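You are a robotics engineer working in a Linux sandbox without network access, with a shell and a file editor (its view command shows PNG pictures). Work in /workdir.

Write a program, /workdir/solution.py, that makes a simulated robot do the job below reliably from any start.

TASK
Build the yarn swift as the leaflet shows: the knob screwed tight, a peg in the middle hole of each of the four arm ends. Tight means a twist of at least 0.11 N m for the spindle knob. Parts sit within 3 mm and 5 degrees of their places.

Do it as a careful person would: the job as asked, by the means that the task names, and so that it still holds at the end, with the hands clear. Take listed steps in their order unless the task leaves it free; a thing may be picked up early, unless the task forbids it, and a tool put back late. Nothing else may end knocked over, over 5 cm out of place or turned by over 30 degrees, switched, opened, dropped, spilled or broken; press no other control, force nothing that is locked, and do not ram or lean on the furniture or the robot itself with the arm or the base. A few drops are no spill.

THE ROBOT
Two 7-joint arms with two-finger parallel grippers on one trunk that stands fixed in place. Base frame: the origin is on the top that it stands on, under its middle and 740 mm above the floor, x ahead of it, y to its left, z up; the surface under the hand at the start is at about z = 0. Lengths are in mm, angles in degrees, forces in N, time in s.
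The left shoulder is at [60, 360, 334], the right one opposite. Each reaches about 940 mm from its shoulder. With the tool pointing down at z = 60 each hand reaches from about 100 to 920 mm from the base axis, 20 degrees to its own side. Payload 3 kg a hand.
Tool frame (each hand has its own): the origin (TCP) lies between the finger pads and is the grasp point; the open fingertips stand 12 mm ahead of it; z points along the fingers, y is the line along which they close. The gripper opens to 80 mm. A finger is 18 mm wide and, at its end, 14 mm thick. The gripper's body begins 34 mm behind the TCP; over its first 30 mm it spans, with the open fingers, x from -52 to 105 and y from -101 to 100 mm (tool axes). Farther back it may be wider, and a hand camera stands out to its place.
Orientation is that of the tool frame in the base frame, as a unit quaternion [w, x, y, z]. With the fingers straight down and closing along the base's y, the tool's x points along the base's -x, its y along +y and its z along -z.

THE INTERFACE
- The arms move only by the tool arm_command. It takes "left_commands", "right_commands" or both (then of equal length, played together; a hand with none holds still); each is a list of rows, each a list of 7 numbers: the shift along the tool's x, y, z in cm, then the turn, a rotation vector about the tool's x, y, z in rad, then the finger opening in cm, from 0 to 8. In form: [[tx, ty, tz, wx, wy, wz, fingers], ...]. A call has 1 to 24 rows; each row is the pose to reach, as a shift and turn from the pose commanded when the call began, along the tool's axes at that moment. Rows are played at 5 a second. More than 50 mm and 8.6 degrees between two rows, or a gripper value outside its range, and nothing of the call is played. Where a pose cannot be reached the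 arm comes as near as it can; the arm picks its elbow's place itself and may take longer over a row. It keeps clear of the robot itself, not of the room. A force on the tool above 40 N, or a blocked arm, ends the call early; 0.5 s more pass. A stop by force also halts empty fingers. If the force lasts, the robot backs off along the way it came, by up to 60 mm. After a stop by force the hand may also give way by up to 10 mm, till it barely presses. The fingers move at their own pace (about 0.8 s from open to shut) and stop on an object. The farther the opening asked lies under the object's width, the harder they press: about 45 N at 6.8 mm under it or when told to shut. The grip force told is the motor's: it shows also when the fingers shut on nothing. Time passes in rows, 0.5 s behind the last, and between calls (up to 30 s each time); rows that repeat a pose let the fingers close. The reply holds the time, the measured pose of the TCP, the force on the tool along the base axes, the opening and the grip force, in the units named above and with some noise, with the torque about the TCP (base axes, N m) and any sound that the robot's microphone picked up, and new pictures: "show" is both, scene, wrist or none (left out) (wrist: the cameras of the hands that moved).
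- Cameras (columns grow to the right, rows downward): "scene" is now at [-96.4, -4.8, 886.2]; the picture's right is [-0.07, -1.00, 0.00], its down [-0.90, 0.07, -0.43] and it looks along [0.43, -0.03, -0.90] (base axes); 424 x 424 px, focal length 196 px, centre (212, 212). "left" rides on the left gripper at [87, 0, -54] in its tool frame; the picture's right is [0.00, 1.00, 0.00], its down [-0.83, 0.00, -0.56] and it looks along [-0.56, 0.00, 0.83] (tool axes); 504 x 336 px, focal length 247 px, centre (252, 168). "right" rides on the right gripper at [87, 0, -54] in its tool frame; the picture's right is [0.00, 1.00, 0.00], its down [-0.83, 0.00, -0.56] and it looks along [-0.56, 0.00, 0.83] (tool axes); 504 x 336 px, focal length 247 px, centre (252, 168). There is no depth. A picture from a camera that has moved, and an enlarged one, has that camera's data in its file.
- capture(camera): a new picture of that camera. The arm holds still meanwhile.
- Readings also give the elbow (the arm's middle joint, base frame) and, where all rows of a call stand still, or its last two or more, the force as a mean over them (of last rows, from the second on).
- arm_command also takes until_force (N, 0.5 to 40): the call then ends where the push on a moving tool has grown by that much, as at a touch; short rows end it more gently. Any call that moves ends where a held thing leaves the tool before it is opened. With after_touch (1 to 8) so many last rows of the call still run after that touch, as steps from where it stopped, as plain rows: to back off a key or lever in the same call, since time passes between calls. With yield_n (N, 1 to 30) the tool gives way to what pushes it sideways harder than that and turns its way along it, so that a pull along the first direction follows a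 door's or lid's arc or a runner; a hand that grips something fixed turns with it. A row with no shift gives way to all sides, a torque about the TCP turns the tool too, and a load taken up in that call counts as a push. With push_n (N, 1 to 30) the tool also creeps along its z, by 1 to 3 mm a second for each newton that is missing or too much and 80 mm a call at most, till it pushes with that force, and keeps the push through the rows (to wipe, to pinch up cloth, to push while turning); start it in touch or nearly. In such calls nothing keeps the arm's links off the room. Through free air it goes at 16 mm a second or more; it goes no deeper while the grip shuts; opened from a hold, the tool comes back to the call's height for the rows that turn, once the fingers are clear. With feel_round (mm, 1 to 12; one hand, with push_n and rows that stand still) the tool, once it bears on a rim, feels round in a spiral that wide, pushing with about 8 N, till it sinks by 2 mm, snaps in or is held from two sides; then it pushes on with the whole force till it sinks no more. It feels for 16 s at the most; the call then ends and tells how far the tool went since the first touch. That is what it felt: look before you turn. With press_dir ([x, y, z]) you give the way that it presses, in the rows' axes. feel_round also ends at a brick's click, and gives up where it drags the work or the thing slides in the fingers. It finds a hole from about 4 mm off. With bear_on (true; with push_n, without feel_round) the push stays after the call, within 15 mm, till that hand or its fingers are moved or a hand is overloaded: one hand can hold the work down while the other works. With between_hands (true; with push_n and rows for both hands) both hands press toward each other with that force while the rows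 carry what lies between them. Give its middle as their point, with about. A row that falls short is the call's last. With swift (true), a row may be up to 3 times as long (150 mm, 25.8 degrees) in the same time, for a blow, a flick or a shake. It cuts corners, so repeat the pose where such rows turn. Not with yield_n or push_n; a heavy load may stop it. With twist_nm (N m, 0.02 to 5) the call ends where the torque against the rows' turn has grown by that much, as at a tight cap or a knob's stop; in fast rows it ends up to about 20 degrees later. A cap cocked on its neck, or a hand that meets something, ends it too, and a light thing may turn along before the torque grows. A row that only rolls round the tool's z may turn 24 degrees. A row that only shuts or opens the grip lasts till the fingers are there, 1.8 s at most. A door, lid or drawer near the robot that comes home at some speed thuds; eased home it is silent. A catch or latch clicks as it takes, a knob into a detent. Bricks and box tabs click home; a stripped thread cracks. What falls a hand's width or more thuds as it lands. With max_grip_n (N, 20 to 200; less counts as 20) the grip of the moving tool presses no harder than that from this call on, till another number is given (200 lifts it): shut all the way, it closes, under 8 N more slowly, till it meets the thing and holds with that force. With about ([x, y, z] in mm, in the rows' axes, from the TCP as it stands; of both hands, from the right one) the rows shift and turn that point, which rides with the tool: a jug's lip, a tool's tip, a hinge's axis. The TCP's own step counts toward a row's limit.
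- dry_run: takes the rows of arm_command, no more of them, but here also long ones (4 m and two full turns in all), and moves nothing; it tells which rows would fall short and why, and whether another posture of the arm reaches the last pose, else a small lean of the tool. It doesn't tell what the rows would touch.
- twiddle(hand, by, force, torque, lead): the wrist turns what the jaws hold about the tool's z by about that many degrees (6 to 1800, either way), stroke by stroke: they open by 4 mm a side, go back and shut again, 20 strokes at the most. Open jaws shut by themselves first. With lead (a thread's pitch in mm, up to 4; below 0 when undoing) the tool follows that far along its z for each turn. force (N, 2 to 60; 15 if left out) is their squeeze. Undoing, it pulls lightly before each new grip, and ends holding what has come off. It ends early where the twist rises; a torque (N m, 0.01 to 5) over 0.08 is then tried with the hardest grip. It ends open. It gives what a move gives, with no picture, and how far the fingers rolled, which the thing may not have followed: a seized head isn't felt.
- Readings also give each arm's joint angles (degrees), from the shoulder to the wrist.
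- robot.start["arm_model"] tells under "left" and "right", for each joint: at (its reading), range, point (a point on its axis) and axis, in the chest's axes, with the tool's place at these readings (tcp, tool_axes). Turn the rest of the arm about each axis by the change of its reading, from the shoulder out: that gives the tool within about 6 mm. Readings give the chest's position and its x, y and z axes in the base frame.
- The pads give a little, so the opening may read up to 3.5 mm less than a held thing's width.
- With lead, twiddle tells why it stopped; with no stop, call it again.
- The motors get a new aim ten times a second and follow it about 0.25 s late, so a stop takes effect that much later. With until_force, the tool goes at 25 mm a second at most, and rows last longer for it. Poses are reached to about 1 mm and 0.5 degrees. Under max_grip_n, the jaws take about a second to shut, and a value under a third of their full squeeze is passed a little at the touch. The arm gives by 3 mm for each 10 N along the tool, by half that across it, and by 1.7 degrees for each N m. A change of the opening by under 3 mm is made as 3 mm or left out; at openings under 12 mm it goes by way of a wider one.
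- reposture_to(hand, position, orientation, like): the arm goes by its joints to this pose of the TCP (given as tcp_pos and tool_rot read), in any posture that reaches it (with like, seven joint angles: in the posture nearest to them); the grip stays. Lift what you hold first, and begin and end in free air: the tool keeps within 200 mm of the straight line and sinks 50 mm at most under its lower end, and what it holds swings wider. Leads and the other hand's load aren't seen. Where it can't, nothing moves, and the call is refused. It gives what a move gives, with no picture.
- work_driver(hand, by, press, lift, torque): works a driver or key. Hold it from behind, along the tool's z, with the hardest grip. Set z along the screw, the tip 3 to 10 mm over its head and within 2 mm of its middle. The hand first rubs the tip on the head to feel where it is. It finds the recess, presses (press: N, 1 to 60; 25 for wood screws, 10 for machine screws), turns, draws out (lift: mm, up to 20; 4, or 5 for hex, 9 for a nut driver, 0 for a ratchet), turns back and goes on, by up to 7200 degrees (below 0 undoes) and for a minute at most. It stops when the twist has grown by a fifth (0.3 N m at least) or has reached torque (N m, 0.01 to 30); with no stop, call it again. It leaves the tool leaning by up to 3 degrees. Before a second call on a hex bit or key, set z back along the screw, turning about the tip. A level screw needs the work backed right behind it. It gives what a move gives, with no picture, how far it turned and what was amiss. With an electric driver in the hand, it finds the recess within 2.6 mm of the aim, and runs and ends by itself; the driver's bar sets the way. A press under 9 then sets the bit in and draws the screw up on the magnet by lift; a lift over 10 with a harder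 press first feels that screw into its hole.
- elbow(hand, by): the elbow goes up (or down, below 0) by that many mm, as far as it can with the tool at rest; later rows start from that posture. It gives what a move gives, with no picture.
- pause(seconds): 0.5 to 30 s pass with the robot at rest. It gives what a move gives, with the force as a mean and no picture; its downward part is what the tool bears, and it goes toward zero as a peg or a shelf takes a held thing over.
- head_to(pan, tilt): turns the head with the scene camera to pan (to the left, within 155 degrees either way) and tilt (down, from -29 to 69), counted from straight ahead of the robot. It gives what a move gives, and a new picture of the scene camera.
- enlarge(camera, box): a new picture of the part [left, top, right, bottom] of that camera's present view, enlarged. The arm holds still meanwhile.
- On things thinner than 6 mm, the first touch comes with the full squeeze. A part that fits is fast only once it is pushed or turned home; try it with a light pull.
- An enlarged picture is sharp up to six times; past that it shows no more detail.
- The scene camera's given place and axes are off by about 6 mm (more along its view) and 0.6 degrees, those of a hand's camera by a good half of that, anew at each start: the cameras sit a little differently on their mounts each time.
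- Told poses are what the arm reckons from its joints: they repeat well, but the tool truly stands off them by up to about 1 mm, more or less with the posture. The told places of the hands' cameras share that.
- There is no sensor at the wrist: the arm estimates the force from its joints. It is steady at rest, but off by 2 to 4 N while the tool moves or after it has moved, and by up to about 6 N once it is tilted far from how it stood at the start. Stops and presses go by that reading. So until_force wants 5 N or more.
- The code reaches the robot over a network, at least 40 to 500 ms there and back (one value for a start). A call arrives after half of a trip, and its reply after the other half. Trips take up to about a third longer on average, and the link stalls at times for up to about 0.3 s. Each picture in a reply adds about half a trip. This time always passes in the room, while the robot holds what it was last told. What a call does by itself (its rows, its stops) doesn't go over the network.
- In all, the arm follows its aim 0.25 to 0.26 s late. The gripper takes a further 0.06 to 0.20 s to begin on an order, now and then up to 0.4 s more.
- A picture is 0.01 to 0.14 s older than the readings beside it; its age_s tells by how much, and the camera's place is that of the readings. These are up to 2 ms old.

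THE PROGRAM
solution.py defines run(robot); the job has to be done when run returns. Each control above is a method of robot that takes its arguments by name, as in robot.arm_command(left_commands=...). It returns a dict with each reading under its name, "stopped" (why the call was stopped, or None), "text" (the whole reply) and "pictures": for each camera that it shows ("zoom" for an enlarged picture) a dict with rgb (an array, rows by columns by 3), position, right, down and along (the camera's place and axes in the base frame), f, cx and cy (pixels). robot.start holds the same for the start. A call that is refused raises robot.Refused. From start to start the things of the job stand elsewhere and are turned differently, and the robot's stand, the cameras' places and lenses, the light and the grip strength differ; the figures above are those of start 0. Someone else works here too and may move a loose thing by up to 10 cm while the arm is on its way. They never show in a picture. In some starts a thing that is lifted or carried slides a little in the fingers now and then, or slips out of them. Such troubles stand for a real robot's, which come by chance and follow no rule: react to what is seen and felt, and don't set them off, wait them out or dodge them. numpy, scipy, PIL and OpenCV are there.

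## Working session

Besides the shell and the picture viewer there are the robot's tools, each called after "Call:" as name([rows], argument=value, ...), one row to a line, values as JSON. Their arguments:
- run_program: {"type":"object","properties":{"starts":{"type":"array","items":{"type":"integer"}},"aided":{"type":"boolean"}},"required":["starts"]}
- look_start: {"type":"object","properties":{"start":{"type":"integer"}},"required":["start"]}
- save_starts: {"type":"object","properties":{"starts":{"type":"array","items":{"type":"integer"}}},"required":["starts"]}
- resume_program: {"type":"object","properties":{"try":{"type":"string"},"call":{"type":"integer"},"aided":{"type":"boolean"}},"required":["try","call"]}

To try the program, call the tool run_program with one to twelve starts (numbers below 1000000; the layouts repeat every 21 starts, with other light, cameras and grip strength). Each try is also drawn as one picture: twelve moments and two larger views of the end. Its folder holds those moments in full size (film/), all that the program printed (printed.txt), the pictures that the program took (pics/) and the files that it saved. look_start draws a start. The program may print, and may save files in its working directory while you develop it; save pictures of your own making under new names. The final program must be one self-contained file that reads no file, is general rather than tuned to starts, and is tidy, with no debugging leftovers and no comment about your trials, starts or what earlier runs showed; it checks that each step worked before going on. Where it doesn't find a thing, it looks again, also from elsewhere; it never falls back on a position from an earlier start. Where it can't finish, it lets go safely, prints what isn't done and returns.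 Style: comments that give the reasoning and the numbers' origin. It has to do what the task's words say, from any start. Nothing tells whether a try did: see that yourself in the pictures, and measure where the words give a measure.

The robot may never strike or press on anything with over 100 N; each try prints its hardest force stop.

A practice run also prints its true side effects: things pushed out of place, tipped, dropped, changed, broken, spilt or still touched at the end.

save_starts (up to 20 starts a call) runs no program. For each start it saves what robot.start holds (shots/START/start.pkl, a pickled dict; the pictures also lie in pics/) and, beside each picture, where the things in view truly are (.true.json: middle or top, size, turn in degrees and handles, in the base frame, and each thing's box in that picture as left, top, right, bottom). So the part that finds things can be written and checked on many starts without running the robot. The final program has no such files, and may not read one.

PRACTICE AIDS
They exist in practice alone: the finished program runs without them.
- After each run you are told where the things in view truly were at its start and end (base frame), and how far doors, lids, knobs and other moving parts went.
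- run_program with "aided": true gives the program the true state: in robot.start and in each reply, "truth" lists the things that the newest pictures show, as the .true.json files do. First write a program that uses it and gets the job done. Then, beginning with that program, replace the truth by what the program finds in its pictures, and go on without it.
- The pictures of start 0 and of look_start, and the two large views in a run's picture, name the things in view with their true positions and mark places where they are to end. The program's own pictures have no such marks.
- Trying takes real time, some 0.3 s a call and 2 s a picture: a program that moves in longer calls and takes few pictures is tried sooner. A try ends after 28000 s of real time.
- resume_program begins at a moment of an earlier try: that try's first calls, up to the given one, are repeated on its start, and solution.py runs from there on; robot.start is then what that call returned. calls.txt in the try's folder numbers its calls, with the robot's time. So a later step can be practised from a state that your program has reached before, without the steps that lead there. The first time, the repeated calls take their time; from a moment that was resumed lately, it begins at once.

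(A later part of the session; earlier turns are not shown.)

Call:
run_program(starts=[1,3,6,8,25,26,28,23])

```text
start 1: the program ran to its end; ended at 1086 s after 623 calls; force stops 0; side effects: none; picture: runs/028_start1/film.png
truly, at the start (base frame, mm): cross foot middle [410.0, -365.0, 22.0], turned 90.0 degrees; swift spacer middle [515.0, -280.0, 31.0], turned 90.0 degrees; swift arm middle [651.0, -310.0, 20.0], turned 75.0 degrees; nylon washer middle [515.0, -360.0, 15.0], turned 90.0 degrees; swift arm middle [620.0, 166.0, 20.0], turned 90.0 degrees; nylon washer middle [377.0, -107.0, 15.0], turned 89.0 degrees; yarn peg middle [415.0, 120.0, 66.0], turned 90.0 degrees; yarn peg middle [415.0, 178.0, 66.0], turned 90.0 degrees; yarn peg middle [415.0, 236.0, 66.0], turned 90.0 degrees; yarn peg middle [415.0, 294.0, 66.0], turned 90.0 degrees; spindle knob middle [353.0, 222.0, 12.0], turned -62.0 degrees; swift foot with spindle middle [515.0, -70.0, 67.0], turned 90.0 degrees; grey project board middle [515.0, -70.0, 16.0], turned 90.0 degrees; orange t-shirt middle [339.0, 519.0, 31.0], its own corners (two of the hem, then the upper outer ends) [[327.0, 551.0, 9.0], [320.0, 525.0, 1.0], [252.0, 461.0, 1.0], [438.0, 546.0, 2.0]], the middle of its top edge [355.0, 475.0, 2.0], 22% lying open
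truly, at the end (base frame, mm): cross foot middle [514.0, -64.0, 22.0], turned 147.0 degrees; swift arm middle [514.0, -65.0, 90.0], turned -75.0 degrees; nylon washer middle [514.0, -65.0, 103.0], turned 119.0 degrees; swift arm middle [514.0, -65.0, 90.0], turned 15.0 degrees; yarn peg middle [415.0, 120.0, 66.0], turned 90.0 degrees; yarn peg middle [415.0, 178.0, 66.0], turned 90.0 degrees; yarn peg middle [415.0, 236.0, 66.0], turned 90.0 degrees; yarn peg middle [415.0, 294.0, 66.0], turned 90.0 degrees; spindle knob middle [514.0, -64.0, 119.0], turned -41.0 degrees; orange t-shirt middle [339.0, 519.0, 31.0], its own corners (two of the hem, then the upper outer ends) [[327.0, 551.0, 9.0], [320.0, 525.0, 1.0], [252.0, 461.0, 1.0], [438.0, 546.0, 2.0]], the middle of its top edge [355.0, 475.0, 2.0], 22% lying open
[605] Once more: the swift is not where it was.
[609] Once more: the swift is not where it was.
[611] Once more: the swift is not where it was.
[613] Once more: the swift is not where it was.
[615] Once more: the swift is not where it was.
[617] Once more: the swift is not where it was.
[619] Once more: the swift is not where it was.
[621] Once more: the swift is not where it was.
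[621] Stopped: a step has failed eight times.
calls 623 cpu 55

start 3: the program ran to its end; ended at 1270 s after 817 calls; force stops 0; side effects: none; picture: runs/028_start3/film.png
truly, at the start (base frame, mm): 
truly, at the end (base frame, mm): cross foot middle [520.0, -15.0, 22.0], turned 174.0 degrees; swift arm middle [521.0, -15.0, 90.0], turned 131.0 degrees; nylon washer middle [521.0, -15.0, 103.0], turned 145.0 degrees; swift arm middle [521.0, -15.0, 90.0], turned 41.0 degrees; yarn peg middle [403.0, -116.0, 133.0], turned 38.0 degrees; yarn peg middle [638.0, 86.0, 133.0], turned 7.0 degrees; yarn peg middle [472.0, 157.0, 20.0], turned 13.0 degrees; spindle knob middle [521.0, -15.0, 119.0], turned 48.0 degrees; orange t-shirt middle [339.0, 569.0, 31.0], its own corners (two of the hem, then the upper outer ends) [[327.0, 601.0, 9.0], [320.0, 575.0, 1.0], [252.0, 511.0, 1.0], [438.0, 596.0, 2.0]], the middle of its top edge [355.0, 525.0, 2.0], 22% lying open
[211] Once more: the washer slipped out of the fingers.
[381] Once more: the washer slipped out of the fingers.
[619] The knob holds against 0.35 N m.
[643] Once more: the peg has moved.
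[814] Once more: the peg does not go on.
[814] Once more: there is no room to put the peg down.
[814] Once more: there is no room to put the peg down.
[814] Once more: there is no room to put the peg down.
[814] Once more: there is no room to put the peg down.
[814] Once more: there is no room to put the peg down.
[814] Once more: there is no room to put the peg down.
[814] Once more: there is no room to put the peg down.
[814] Stopped: a step has failed eight times.
calls 817 cpu 69

start 6: the program ran to its end; ended at 1263 s after 760 calls; force stops 0; side effects: none; picture: runs/028_start6/film.png
truly, at the start (base frame, mm): cross foot middle [410.0, -315.0, 22.0], turned 90.0 degrees; swift spacer middle [515.0, -230.0, 31.0], turned 90.0 degrees; swift arm middle [662.0, -204.0, 20.0], turned -81.0 degrees; nylon washer middle [515.0, -310.0, 15.0], turned 90.0 degrees; swift arm middle [620.0, 216.0, 20.0], turned 90.0 degrees; nylon washer middle [286.0, 413.0, 4.0], turned -173.0 degrees; yarn peg middle [415.0, 170.0, 66.0], turned 90.0 degrees; yarn peg middle [415.0, 228.0, 66.0], turned 90.0 degrees; yarn peg middle [415.0, 286.0, 66.0], turned 90.0 degrees; yarn peg middle [415.0, 344.0, 66.0], turned 90.0 degrees; spindle knob middle [515.0, 280.0, 22.0], turned 90.0 degrees; swift foot with spindle middle [515.0, -20.0, 67.0], turned 90.0 degrees; grey project board middle [515.0, -20.0, 16.0], turned 90.0 degrees; orange t-shirt middle [339.0, 569.0, 31.0], its own corners (two of the hem, then the upper outer ends) [[327.0, 601.0, 9.0], [320.0, 575.0, 1.0], [252.0, 511.0, 1.0], [438.0, 596.0, 2.0]], the middle of its top edge [355.0, 525.0, 2.0], 22% lying open
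truly, at the end (base frame, mm): cross foot middle [517.0, -20.0, 22.0], turned 180.0 degrees; swift spacer middle [517.0, -20.0, 53.0], turned 150.0 degrees; swift arm middle [517.0, -20.0, 90.0], turned -44.0 degrees; swift arm middle [517.0, -20.0, 90.0], turned 45.0 degrees; nylon washer middle [517.0, -20.0, 103.0], turned 158.0 degrees; yarn peg middle [628.0, -128.0, 133.0], turned 45.0 degrees; yarn peg middle [408.0, -130.0, 133.0], turned 13.0 degrees; yarn peg middle [626.0, 91.0, 133.0], turned 14.0 degrees; yarn peg middle [406.0, 88.0, 133.0], turned 45.0 degrees; spindle knob middle [517.0, -20.0, 119.0], turned 59.0 degrees; orange t-shirt middle [339.0, 569.0, 31.0], its own corners (two of the hem, then the upper outer ends) [[327.0, 601.0, 9.0], [320.0, 575.0, 1.0], [252.0, 511.0, 1.0], [438.0, 596.0, 2.0]], the middle of its top edge [355.0, 525.0, 2.0], 22% lying open
[433] Once more: the swift is not where it was.
[566] The knob holds against 0.28 N m.
[591] Once more: the peg has moved.
calls 760 cpu 63

start 8: the program ran to its end; ended at 1115 s after 773 calls; force stops 0; side effects: none; picture: runs/028_start8/film.png
truly, at the start (base frame, mm): cross foot middle [410.0, -265.0, 22.0], turned 90.0 degrees; swift spacer middle [515.0, -180.0, 31.0], turned 90.0 degrees; swift arm middle [592.0, -300.0, 20.0], turned 95.0 degrees; nylon washer middle [515.0, -260.0, 15.0], turned 90.0 degrees; swift arm middle [620.0, 266.0, 20.0], turned 90.0 degrees; nylon washer middle [362.0, 474.0, 13.0], turned -114.0 degrees; yarn peg middle [415.0, 220.0, 66.0], turned 90.0 degrees; yarn peg middle [415.0, 278.0, 66.0], turned 90.0 degrees; yarn peg middle [415.0, 336.0, 66.0], turned 90.0 degrees; yarn peg middle [415.0, 394.0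, 66.0], turned 90.0 degrees; spindle knob middle [515.0, 330.0, 22.0], turned 90.0 degrees; orange t-shirt middle [338.0, 619.0, 31.0], its own corners (two of the hem, then the upper outer ends) [[327.0, 651.0, 9.0], [320.0, 625.0, 1.0], [252.0, 561.0, 1.0], [438.0, 647.0, 2.0]], the middle of its top edge [355.0, 576.0, 2.0], 22% lying open; swift foot with spindle middle [515.0, 30.0, 67.0], turned 90.0 degrees; grey project board middle [515.0, 30.0, 16.0], turned 90.0 degrees
truly, at the end (base frame, mm): cross foot middle [517.0, 30.0, 22.0], turned 178.0 degrees; swift spacer middle [517.0, 30.0, 53.0], turned 179.0 degrees; swift arm middle [517.0, 30.0, 90.0], turned 134.0 degrees; swift arm middle [517.0, 30.0, 90.0], turned 44.0 degrees; nylon washer middle [517.0, 30.0, 103.0], turned 179.0 degrees; yarn peg middle [624.0, -82.0, 133.0], turned 75.0 degrees; yarn peg middle [405.0, -77.0, 133.0], turned 74.0 degrees; yarn peg middle [629.0, 137.0, 133.0], turned 44.0 degrees; yarn peg middle [410.0, 142.0, 133.0], turned 44.0 degrees; spindle knob middle [517.0, 30.0, 119.0], turned 61.0 degrees; orange t-shirt middle [338.0, 619.0, 31.0], its own corners (two of the hem, then the upper outer ends) [[327.0, 651.0, 9.0], [320.0, 625.0, 1.0], [252.0, 561.0, 1.0], [438.0, 647.0, 2.0]], the middle of its top edge [355.0, 576.0, 2.0], 22% lying open
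[577] Once more: the swift is not where it was.
[609] The knob holds against 0.19 N m.
calls 773 cpu 65

start 25: the program ran to its end; ended at 1163 s after 728 calls; force stops 0; side effects: none; picture: runs/028_start25/film.png
truly, at the start (base frame, mm): cross foot middle [410.0, -315.0, 22.0], turned 90.0 degrees; swift spacer middle [515.0, -230.0, 31.0], turned 90.0 degrees; swift arm middle [627.0, -354.0, 20.0], turned 76.0 degrees; nylon washer middle [515.0, -310.0, 15.0], turned 90.0 degrees; swift arm middle [620.0, 216.0, 20.0], turned 90.0 degrees; nylon washer middle [324.0, 156.0, 4.0], turned 0.0 degrees; yarn peg middle [415.0, 344.0, 66.0], turned 90.0 degrees; spindle knob middle [515.0, 280.0, 22.0], turned 90.0 degrees; swift foot with spindle middle [515.0, -20.0, 67.0], turned 90.0 degrees; grey project board middle [515.0, -20.0, 16.0], turned 90.0 degrees
truly, at the end (base frame, mm): cross foot middle [519.0, -15.0, 22.0], turned 174.0 degrees; swift spacer middle [520.0, -15.0, 53.0], turned 144.0 degrees; swift arm middle [519.0, -15.0, 90.0], turned 130.0 degrees; nylon washer middle [519.0, -15.0, 103.0], turned 145.0 degrees; swift arm middle [519.0, -15.0, 90.0], turned 40.0 degrees; yarn peg middle [619.0, -133.0, 133.0], turned 95.0 degrees; yarn peg middle [637.0, 86.0, 133.0], turned 40.0 degrees; yarn peg middle [419.0, 104.0, 133.0], turned 40.0 degrees; spindle knob middle [519.0, -15.0, 119.0], turned 54.0 degrees; orange t-shirt middle [338.0, 569.0, 31.0], its own corners (two of the hem, then the upper outer ends) [[327.0, 601.0, 9.0], [320.0, 575.0, 1.0], [252.0, 511.0, 1.0], [438.0, 597.0, 2.0]], the middle of its top edge [355.0, 526.0, 2.0], 22% lying open
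[523] The knob holds against 0.38 N m.
[526] Once more: the swift is not where it was.
[558] Once more: the peg has moved.
calls 728 cpu 63

start 26: the program ran to its end; ended at 1105 s after 761 calls; force stops 0; side effects: none; picture: runs/028_start26/film.png
truly, at the start (base frame, mm): cross foot middle [410.0, -315.0, 22.0], turned 90.0 degrees; swift spacer middle [515.0, -230.0, 31.0], turned 90.0 degrees; swift arm middle [645.0, -274.0, 20.0], turned 80.0 degrees; nylon washer middle [515.0, -310.0, 15.0], turned 90.0 degrees; swift arm middle [620.0, 216.0, 20.0], turned 90.0 degrees; yarn peg middle [415.0, 344.0, 66.0], turned 90.0 degrees; spindle knob middle [515.0, 280.0, 22.0], turned 90.0 degrees; swift foot with spindle middle [515.0, -20.0, 67.0], turned 90.0 degrees; grey project board middle [515.0, -20.0, 16.0], turned 90.0 degrees; orange t-shirt middle [338.0, 569.0, 31.0], its own corners (two of the hem, then the upper outer ends) [[327.0, 601.0, 9.0], [320.0, 575.0, 1.0], [252.0, 511.0, 1.0], [438.0, 597.0, 2.0]], the middle of its top edge [355.0, 526.0, 2.0], 22% lying open; yarn swift leaflet middle [164.0, -28.0, 133.0], turned 88.0 degrees
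truly, at the end (base frame, mm): cross foot middle [517.0, -21.0, 22.0], turned 174.0 degrees; swift spacer middle [517.0, -21.0, 53.0], turned 23.0 degrees; swift arm middle [517.0, -21.0, 90.0], turned 130.0 degrees; nylon washer middle [517.0, -21.0, 103.0], turned 144.0 degrees; swift arm middle [517.0, -21.0, 90.0], turned 38.0 degrees; yarn peg middle [616.0, -140.0, 133.0], turned 69.0 degrees; yarn peg middle [396.0, -117.0, 133.0], turned 38.0 degrees; yarn peg middle [638.0, 76.0, 133.0], turned 38.0 degrees; yarn peg middle [418.0, 99.0, 133.0], turned 39.0 degrees; spindle knob middle [517.0, -21.0, 119.0], turned 48.0 degrees; orange t-shirt middle [338.0, 569.0, 31.0], its own corners (two of the hem, then the upper outer ends) [[327.0, 601.0, 9.0], [320.0, 575.0, 1.0], [252.0, 511.0, 1.0], [438.0, 597.0, 2.0]], the middle of its top edge [355.0, 526.0, 2.0], 22% lying open
[187] Once more: the washer has moved.
[555] The knob holds against 0.26 N m.
[580] Once more: the peg has moved.
calls 761 cpu 66

start 28: the program ran to its end; ended at 800 s after 540 calls; force stops 0; side effects: none; picture: runs/028_start28/film.png
truly, at the start (base frame, mm): cross foot middle [410.0, -315.0, 22.0], turned 90.0 degrees; swift spacer middle [515.0, -230.0, 31.0], turned 90.0 degrees; swift arm middle [573.0, -312.0, 20.0], turned 87.0 degrees; nylon washer middle [515.0, -310.0, 15.0], turned 90.0 degrees; swift arm middle [620.0, 216.0, 20.0], turned 90.0 degrees; nylon washer middle [374.0, 68.0, 15.0], turned -98.0 degrees; yarn peg middle [415.0, 170.0, 66.0], turned 90.0 degrees; yarn peg middle [415.0, 228.0, 66.0], turned 90.0 degrees; yarn peg middle [415.0, 286.0, 66.0], turned 90.0 degrees; yarn peg middle [415.0, 344.0, 66.0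], turned 90.0 degrees; spindle knob middle [481.0, 288.0, 22.0], turned -122.0 degrees; swift foot with spindle middle [515.0, -20.0, 67.0], turned 90.0 degrees; grey project board middle [515.0, -20.0, 16.0], turned 90.0 degrees
truly, at the end (base frame, mm): cross foot middle [519.0, -20.0, 22.0], turned 164.0 degrees; swift arm middle [519.0, -20.0, 90.0], turned 120.0 degrees; nylon washer middle [519.0, -20.0, 103.0], turned 135.0 degrees; swift arm middle [519.0, -20.0, 90.0], turned 30.0 degrees; yarn peg middle [415.0, 170.0, 66.0], turned 90.0 degrees; yarn peg middle [415.0, 228.0, 66.0], turned 90.0 degrees; yarn peg middle [415.0, 286.0, 66.0], turned 90.0 degrees; yarn peg middle [415.0, 344.0, 66.0], turned 90.0 degrees; spindle knob middle [519.0, -20.0, 119.0], turned 150.0 degrees; orange t-shirt middle [339.0, 569.0, 31.0], its own corners (two of the hem, then the upper outer ends) [[327.0, 601.0, 9.0], [320.0, 575.0, 1.0], [252.0, 511.0, 1.0], [438.0, 596.0, 2.0]], the middle of its top edge [355.0, 525.0, 2.0], 22% lying open
[522] Once more: the swift is not where it was.
[526] Once more: the swift is not where it was.
[528] Once more: the swift is not where it was.
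[530] Once more: the swift is not where it was.
[532] Once more: the swift is not where it was.
[534] Once more: the swift is not where it was.
[536] Once more: the swift is not where it was.
[538] Once more: the swift is not where it was.
[538] Stopped: a step has failed eight times.
calls 540 cpu 51

start 23: the program ran to its end; ended at 1133 s after 773 calls; force stops 0; side effects: none; picture: runs/028_start23/film.png
truly, at the start (base frame, mm): cross foot middle [410.0, -315.0, 22.0], turned 90.0 degrees; swift spacer middle [515.0, -230.0, 31.0], turned 90.0 degrees; swift arm middle [601.0, -375.0, 20.0], turned 83.0 degrees; nylon washer middle [515.0, -310.0, 15.0], turned 90.0 degrees; swift arm middle [620.0, 216.0, 20.0], turned 90.0 degrees; nylon washer middle [294.0, 238.0, 4.0], turned -50.0 degrees; spindle knob middle [474.0, 273.0, 22.0], turned 5.0 degrees; swift foot with spindle middle [515.0, -20.0, 67.0], turned 90.0 degrees; grey project board middle [515.0, -20.0, 16.0], turned 90.0 degrees; orange t-shirt middle [339.0, 569.0, 31.0], its own corners (two of the hem, then the upper outer ends) [[327.0, 601.0, 9.0], [320.0, 575.0, 1.0], [252.0, 511.0, 1.0], [438.0, 596.0, 2.0]], the middle of its top edge [355.0, 525.0, 2.0], 22% lying open
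truly, at the end (base frame, mm): cross foot middle [517.0, -21.0, 22.0], turned 178.0 degrees; swift spacer middle [517.0, -21.0, 53.0], turned 149.0 degrees; swift arm middle [517.0, -21.0, 90.0], turned 134.0 degrees; swift arm middle [517.0, -21.0, 90.0], turned 44.0 degrees; nylon washer middle [517.0, -21.0, 103.0], turned -77.0 degrees; yarn peg middle [625.0, -133.0, 133.0], turned 74.0 degrees; yarn peg middle [405.0, -129.0, 133.0], turned 11.0 degrees; yarn peg middle [628.0, 87.0, 133.0], turned 44.0 degrees; yarn peg middle [409.0, 90.0, 133.0], turned 45.0 degrees; spindle knob middle [516.0, -21.0, 119.0], turned -110.0 degrees; orange t-shirt middle [339.0, 569.0, 31.0], its own corners (two of the hem, then the upper outer ends) [[327.0, 601.0, 9.0], [320.0, 575.0, 1.0], [252.0, 511.0, 1.0], [438.0, 596.0, 2.0]], the middle of its top edge [355.0, 525.0, 2.0], 22% lying open
[560] Once more: the swift is not where it was.
[580] The knob holds against 0.29 N m.
[604] Once more: the peg has moved.
calls 773 cpu 64
```

```bash
cd /workdir; for s in 1 28 25 3; do echo "== $s"; grep -n "holds\|swift \[\|not where" runs/028_start$s/trace.txt | awk -F'[][]' -v a=$(grep -m1 "sits knob" runs/028_start$s/trace.txt | awk -F'[][]' '{print $2}') '$2>=a && $2<a+200' | cut -d: -f2- | sed 's/ tilt 0.0//; s/ 22\. \]/]/' | cut -c1-90 | tail -17; done
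```

```text
== 1
[578]   swift [515.3 -69.8 ] yaw 90.7 q 0.09 wheel 33.9
[580]   swift [515.3 -69.8 ] yaw 90.7 q 0.10 wheel 33.1
[582]   swift [515.3 -69.8 ] yaw 90.7 q 0.05 wheel 31.7
[584]   swift [515.3 -69.8 ] yaw 90.7 q 0.12 wheel 29.5
[586]   swift [515.3 -69.8 ] yaw 90.7 q 0.11 wheel 27.3
[588]   swift [515.3 -69.8 ] yaw 90.7 q 0.13 wheel 25.1
[588]   holds False at 2182 [0.25, 0.52, 0.41, 0.43, 0.47, 0.39]
[591]   swift [515.3 -69.8 ] yaw 90.7 q 0.19 wheel 23.3
[597]   swift [515.3 -69.8 ] yaw 90.7 q 0.01 wheel 20.3
[599]   swift [515.3 -69.8 ] yaw 90.7 q 0.03 wheel 19.3
[601]   swift [515.3 -69.8 ] yaw 90.7 q 0.02 wheel 17.6
[603]   swift [515.3 -69.8 ] yaw 90.7 q 0.02 wheel 14.8
[605] Once more: the swift is not where it was.
[609] Once more: the swift is not where it was.
[611] Once more: the swift is not where it was.
[613] Once more: the swift is not where it was.
[615] Once more: the swift is not where it was.
== 28
[501]   swift [514.2 -19.7 ] yaw 90.6 q 0.11 wheel 38.4
[501]   holds False at 2089 [0.25, 0.25, 0.41, 0.28, 0.41, 0.43]
[504]   swift [514.2 -19.7 ] yaw 90.6 q 0.10 wheel 36.8
[510]   swift [514.2 -19.7 ] yaw 90.6 q 0.18 wheel 36.0
[512]   swift [514.2 -19.7 ] yaw 90.6 q 0.16 wheel 35.7
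[514]   swift [514.2 -19.7 ] yaw 90.6 q 0.14 wheel 34.1
[516]   swift [514.2 -19.7 ] yaw 90.6 q 0.10 wheel 33.8
[518]   swift [514.2 -19.7 ] yaw 90.6 q 0.09 wheel 32.9
[520]   swift [514.2 -19.7 ] yaw 90.6 q 0.10 wheel 31.5
[522] Once more: the swift is not where it was.
[526] Once more: the swift is not where it was.
[528] Once more: the swift is not where it was.
[530] Once more: the swift is not where it was.
[532] Once more: the swift is not where it was.
[534] Once more: the swift is not where it was.
[536] Once more: the swift is not where it was.
[538] Once more: the swift is not where it was.
== 25
[502]   swift [515.1 -19.9 ] yaw 90.3 q 0.11 wheel 43.6
[504]   swift [515.1 -19.9 ] yaw 90.3 q 0.07 wheel 43.2
[506]   swift [515.1 -19.9 ] yaw 90.3 q 0.10 wheel 43.0
[506]   holds False at 2088 [0.4, 0.51, 0.44, 0.39, 0.33, 0.35]
[509]   swift [515.1 -19.9 ] yaw 90.3 q 0.13 wheel 41.7
[515]   swift [515.1 -19.9 ] yaw 90.3 q 0.59 wheel 42.0
[517]   swift [515.1 -19.9 ] yaw 90.3 q 0.32 wheel 41.3
[519]   swift [515.1 -19.9 ] yaw 90.3 q 0.40 wheel 41.6
[521]   swift [515.1 -19.9 ] yaw 90.3 q 0.40 wheel 41.0
[523]   swift [518.8 -20.1 ] yaw 84.6 q 0.95 wheel 45.6
[523] The knob holds against 0.38 N m.
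[523]   holds True at 2168 [0.26, 0.27, 0.42, 0.46]
[526] Once more: the swift is not where it was.
[529]   swift [519.8 -15.  ] yaw 84.2 q 0.95 wheel 45.2
[531]   swift [519.6 -15.  ] yaw 84.1 q 0.87 wheel 45.4
[537]   swift [519.6 -15.1 ] yaw 84.0 q 0.85 wheel 45.4
[561]   swift [519.5 -14.2 ] yaw 84.1 q 0.81 wheel 45.1
== 3
[590]   swift [514.9 -19.1 ] yaw 90.9 q 0.63 wheel 45.4
[596]   swift [514.9 -19.1 ] yaw 90.9 q 0.56 wheel 45.4
[598]   swift [514.9 -19.1 ] yaw 90.9 q 0.66 wheel 45.5
[600]   swift [514.9 -19.1 ] yaw 90.9 q 0.87 wheel 45.5
[602]   swift [514.9 -19.1 ] yaw 90.9 q 0.85 wheel 45.5
[604]   swift [514.9 -19.1 ] yaw 90.9 q 0.81 wheel 45.4
[606]   swift [514.9 -19.1 ] yaw 90.9 q 0.70 wheel 45.5
[608]   swift [514.9 -19.1 ] yaw 90.9 q 0.45 wheel 45.4
[608]   holds False at 2087 [-0.04, 0.15, 0.22, 0.22, 0.22, 0.11]
[611]   swift [514.9 -19.1 ] yaw 90.9 q 0.00 wheel 45.0
[617]   swift [518.5 -18.1 ] yaw 86.2 q 0.95 wheel 45.5
[619]   swift [519.1 -18.4 ] yaw 84.7 q 0.93 wheel 46.6
[619] The knob holds against 0.35 N m.
[619]   holds True at 2173 [0.35]
[622]   swift [520.2 -13.4 ] yaw 84.2 q 0.95 wheel 46.3
[625]   swift [520.1 -13.5 ] yaw 84.2 q 0.90 wheel 46.2
[646]   swift [519.9 -13.3 ] yaw 84.3 q 0.75 wheel 46.0
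```

```bash
cd /workdir && (python3 gr.py 028_start1 028_start3 028_start6 028_start8 &  python3 gr.py 028_start25 028_start26 028_start28 028_start23; wait); awk -F'[][]' '$2>655' runs/028_start3/trace.txt | cut -c1-160 | grep -v "confirm\|swift \[" | head -30
```

```text
[660] examine peg [415.2 170.2  65.5] yaw 0.0 tilt 0.0 moved [ 0.4 -1.8  0.3] lost []
[664]   plan right cost 1.7 open 27 pick [415.2 170.2  92.   60.    0.   -0. ] place [ 620.2 -131.5  160.    70.3    0.    -0. ]
[674]   grasped 14.8 [18.7, 44.0, 41.0, 104.8, -39.5, 46.0, 19.9]
[678]   in hand [ 3.6 -0.3 -3.2] [ 0.3 -2.9  0. ] s 0.78
[679]   aim [ 0.6 -0.3  0. ]
[689]   inserted entry 16 end 0.0 at 0.1 off [0.8 0.1] caught [] [-17.4, 32.2, 43.3, 111.2, -31.0, 50.2, -27.6]
[693]   sits peg True [ 0.5 -0.5  0.2] tilt 1.6 q 0.82
[701] examine peg [414.9 228.2  65.5] yaw -0.2 tilt 0.0 moved [-0.2 -0.4 -0. ] lost []
[702]   plan left cost 2.2 open 27 pick [414.9 228.2  94.  -30.2  16.    0. ] place [ 402.  -114.1  162.   -79.5   16.     0. ]
[714]   grasped 14.8 [34.5, 7.7, -13.1, 149.2, -0.9, 39.3, -8.1]
[718]   in hand [ 1.6  0.1 -0.4] [0.6 0.3 0.2] s 0.84
[719]   aim [0.1 0.3 0. ]
[727]   inserted entry 16 end 0.0 at -0.8 off [ 0.1 -0.5] caught [] [55.9, 26.0, 0.2, 106.7, -7.6, 62.0, -19.1]
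[731]   sits peg True [ 0.1 -0.5 -0.6] tilt 0.6 q 0.74
[738] examine peg [415.  286.2  65.5] yaw 0.0 tilt 0.0 moved [ 0.2 -0.5 -0. ] lost []
[739]   plan left cost 2.6 open 27 pick [415.  286.2  94.  -30.   16.    0. ] place [ 638.1   86.8  162.  -109.8   16.     0. ]
[747]   grasped 14.8 [13.7, 5.3, -0.7, 152.4, -7.2, 37.8, -10.6]
[751]   in hand [ 0.7 -0.1 -0.4] [0.2 0.3 0.1] s 0.85
[752]   aim [0.1 0.1 0. ]
[761]   inserted entry 16 end 0.0 at 0.7 off [ 0.  -0.5] caught [] [21.7, 29.0, 7.7, 104.0, -24.6, 52.1, -65.2]
[765]   sits peg True [ 0.2 -0.  -0.9] tilt 1.7 q 0.83
[769] examine peg [414.9 344.3  65.5] yaw 0.2 tilt 0.0 moved [ 0.  -0.2 -0. ] lost []
[770]   plan left cost 2.4 open 27 pick [414.9 344.3  94.    0.2  16.    0. ] place [419.6 104.  162.  -49.5  16.    0. ]
[777]   grasped 15.1 [4.4, 4.6, -2.0, 153.2, 1.2, 38.3, 1.5]
[781]   in hand [ 2.3  0.4 -1.2] [-0.  -0.1  0. ] s 0.74
[782]   aim [-0.1 -0.2 -0. ]
[814] Once more: the peg does not go on.
[814] Once more: there is no room to put the peg down.
[814] Once more: there is no room to put the peg down.
[814] Once more: there is no room to put the peg down.
```

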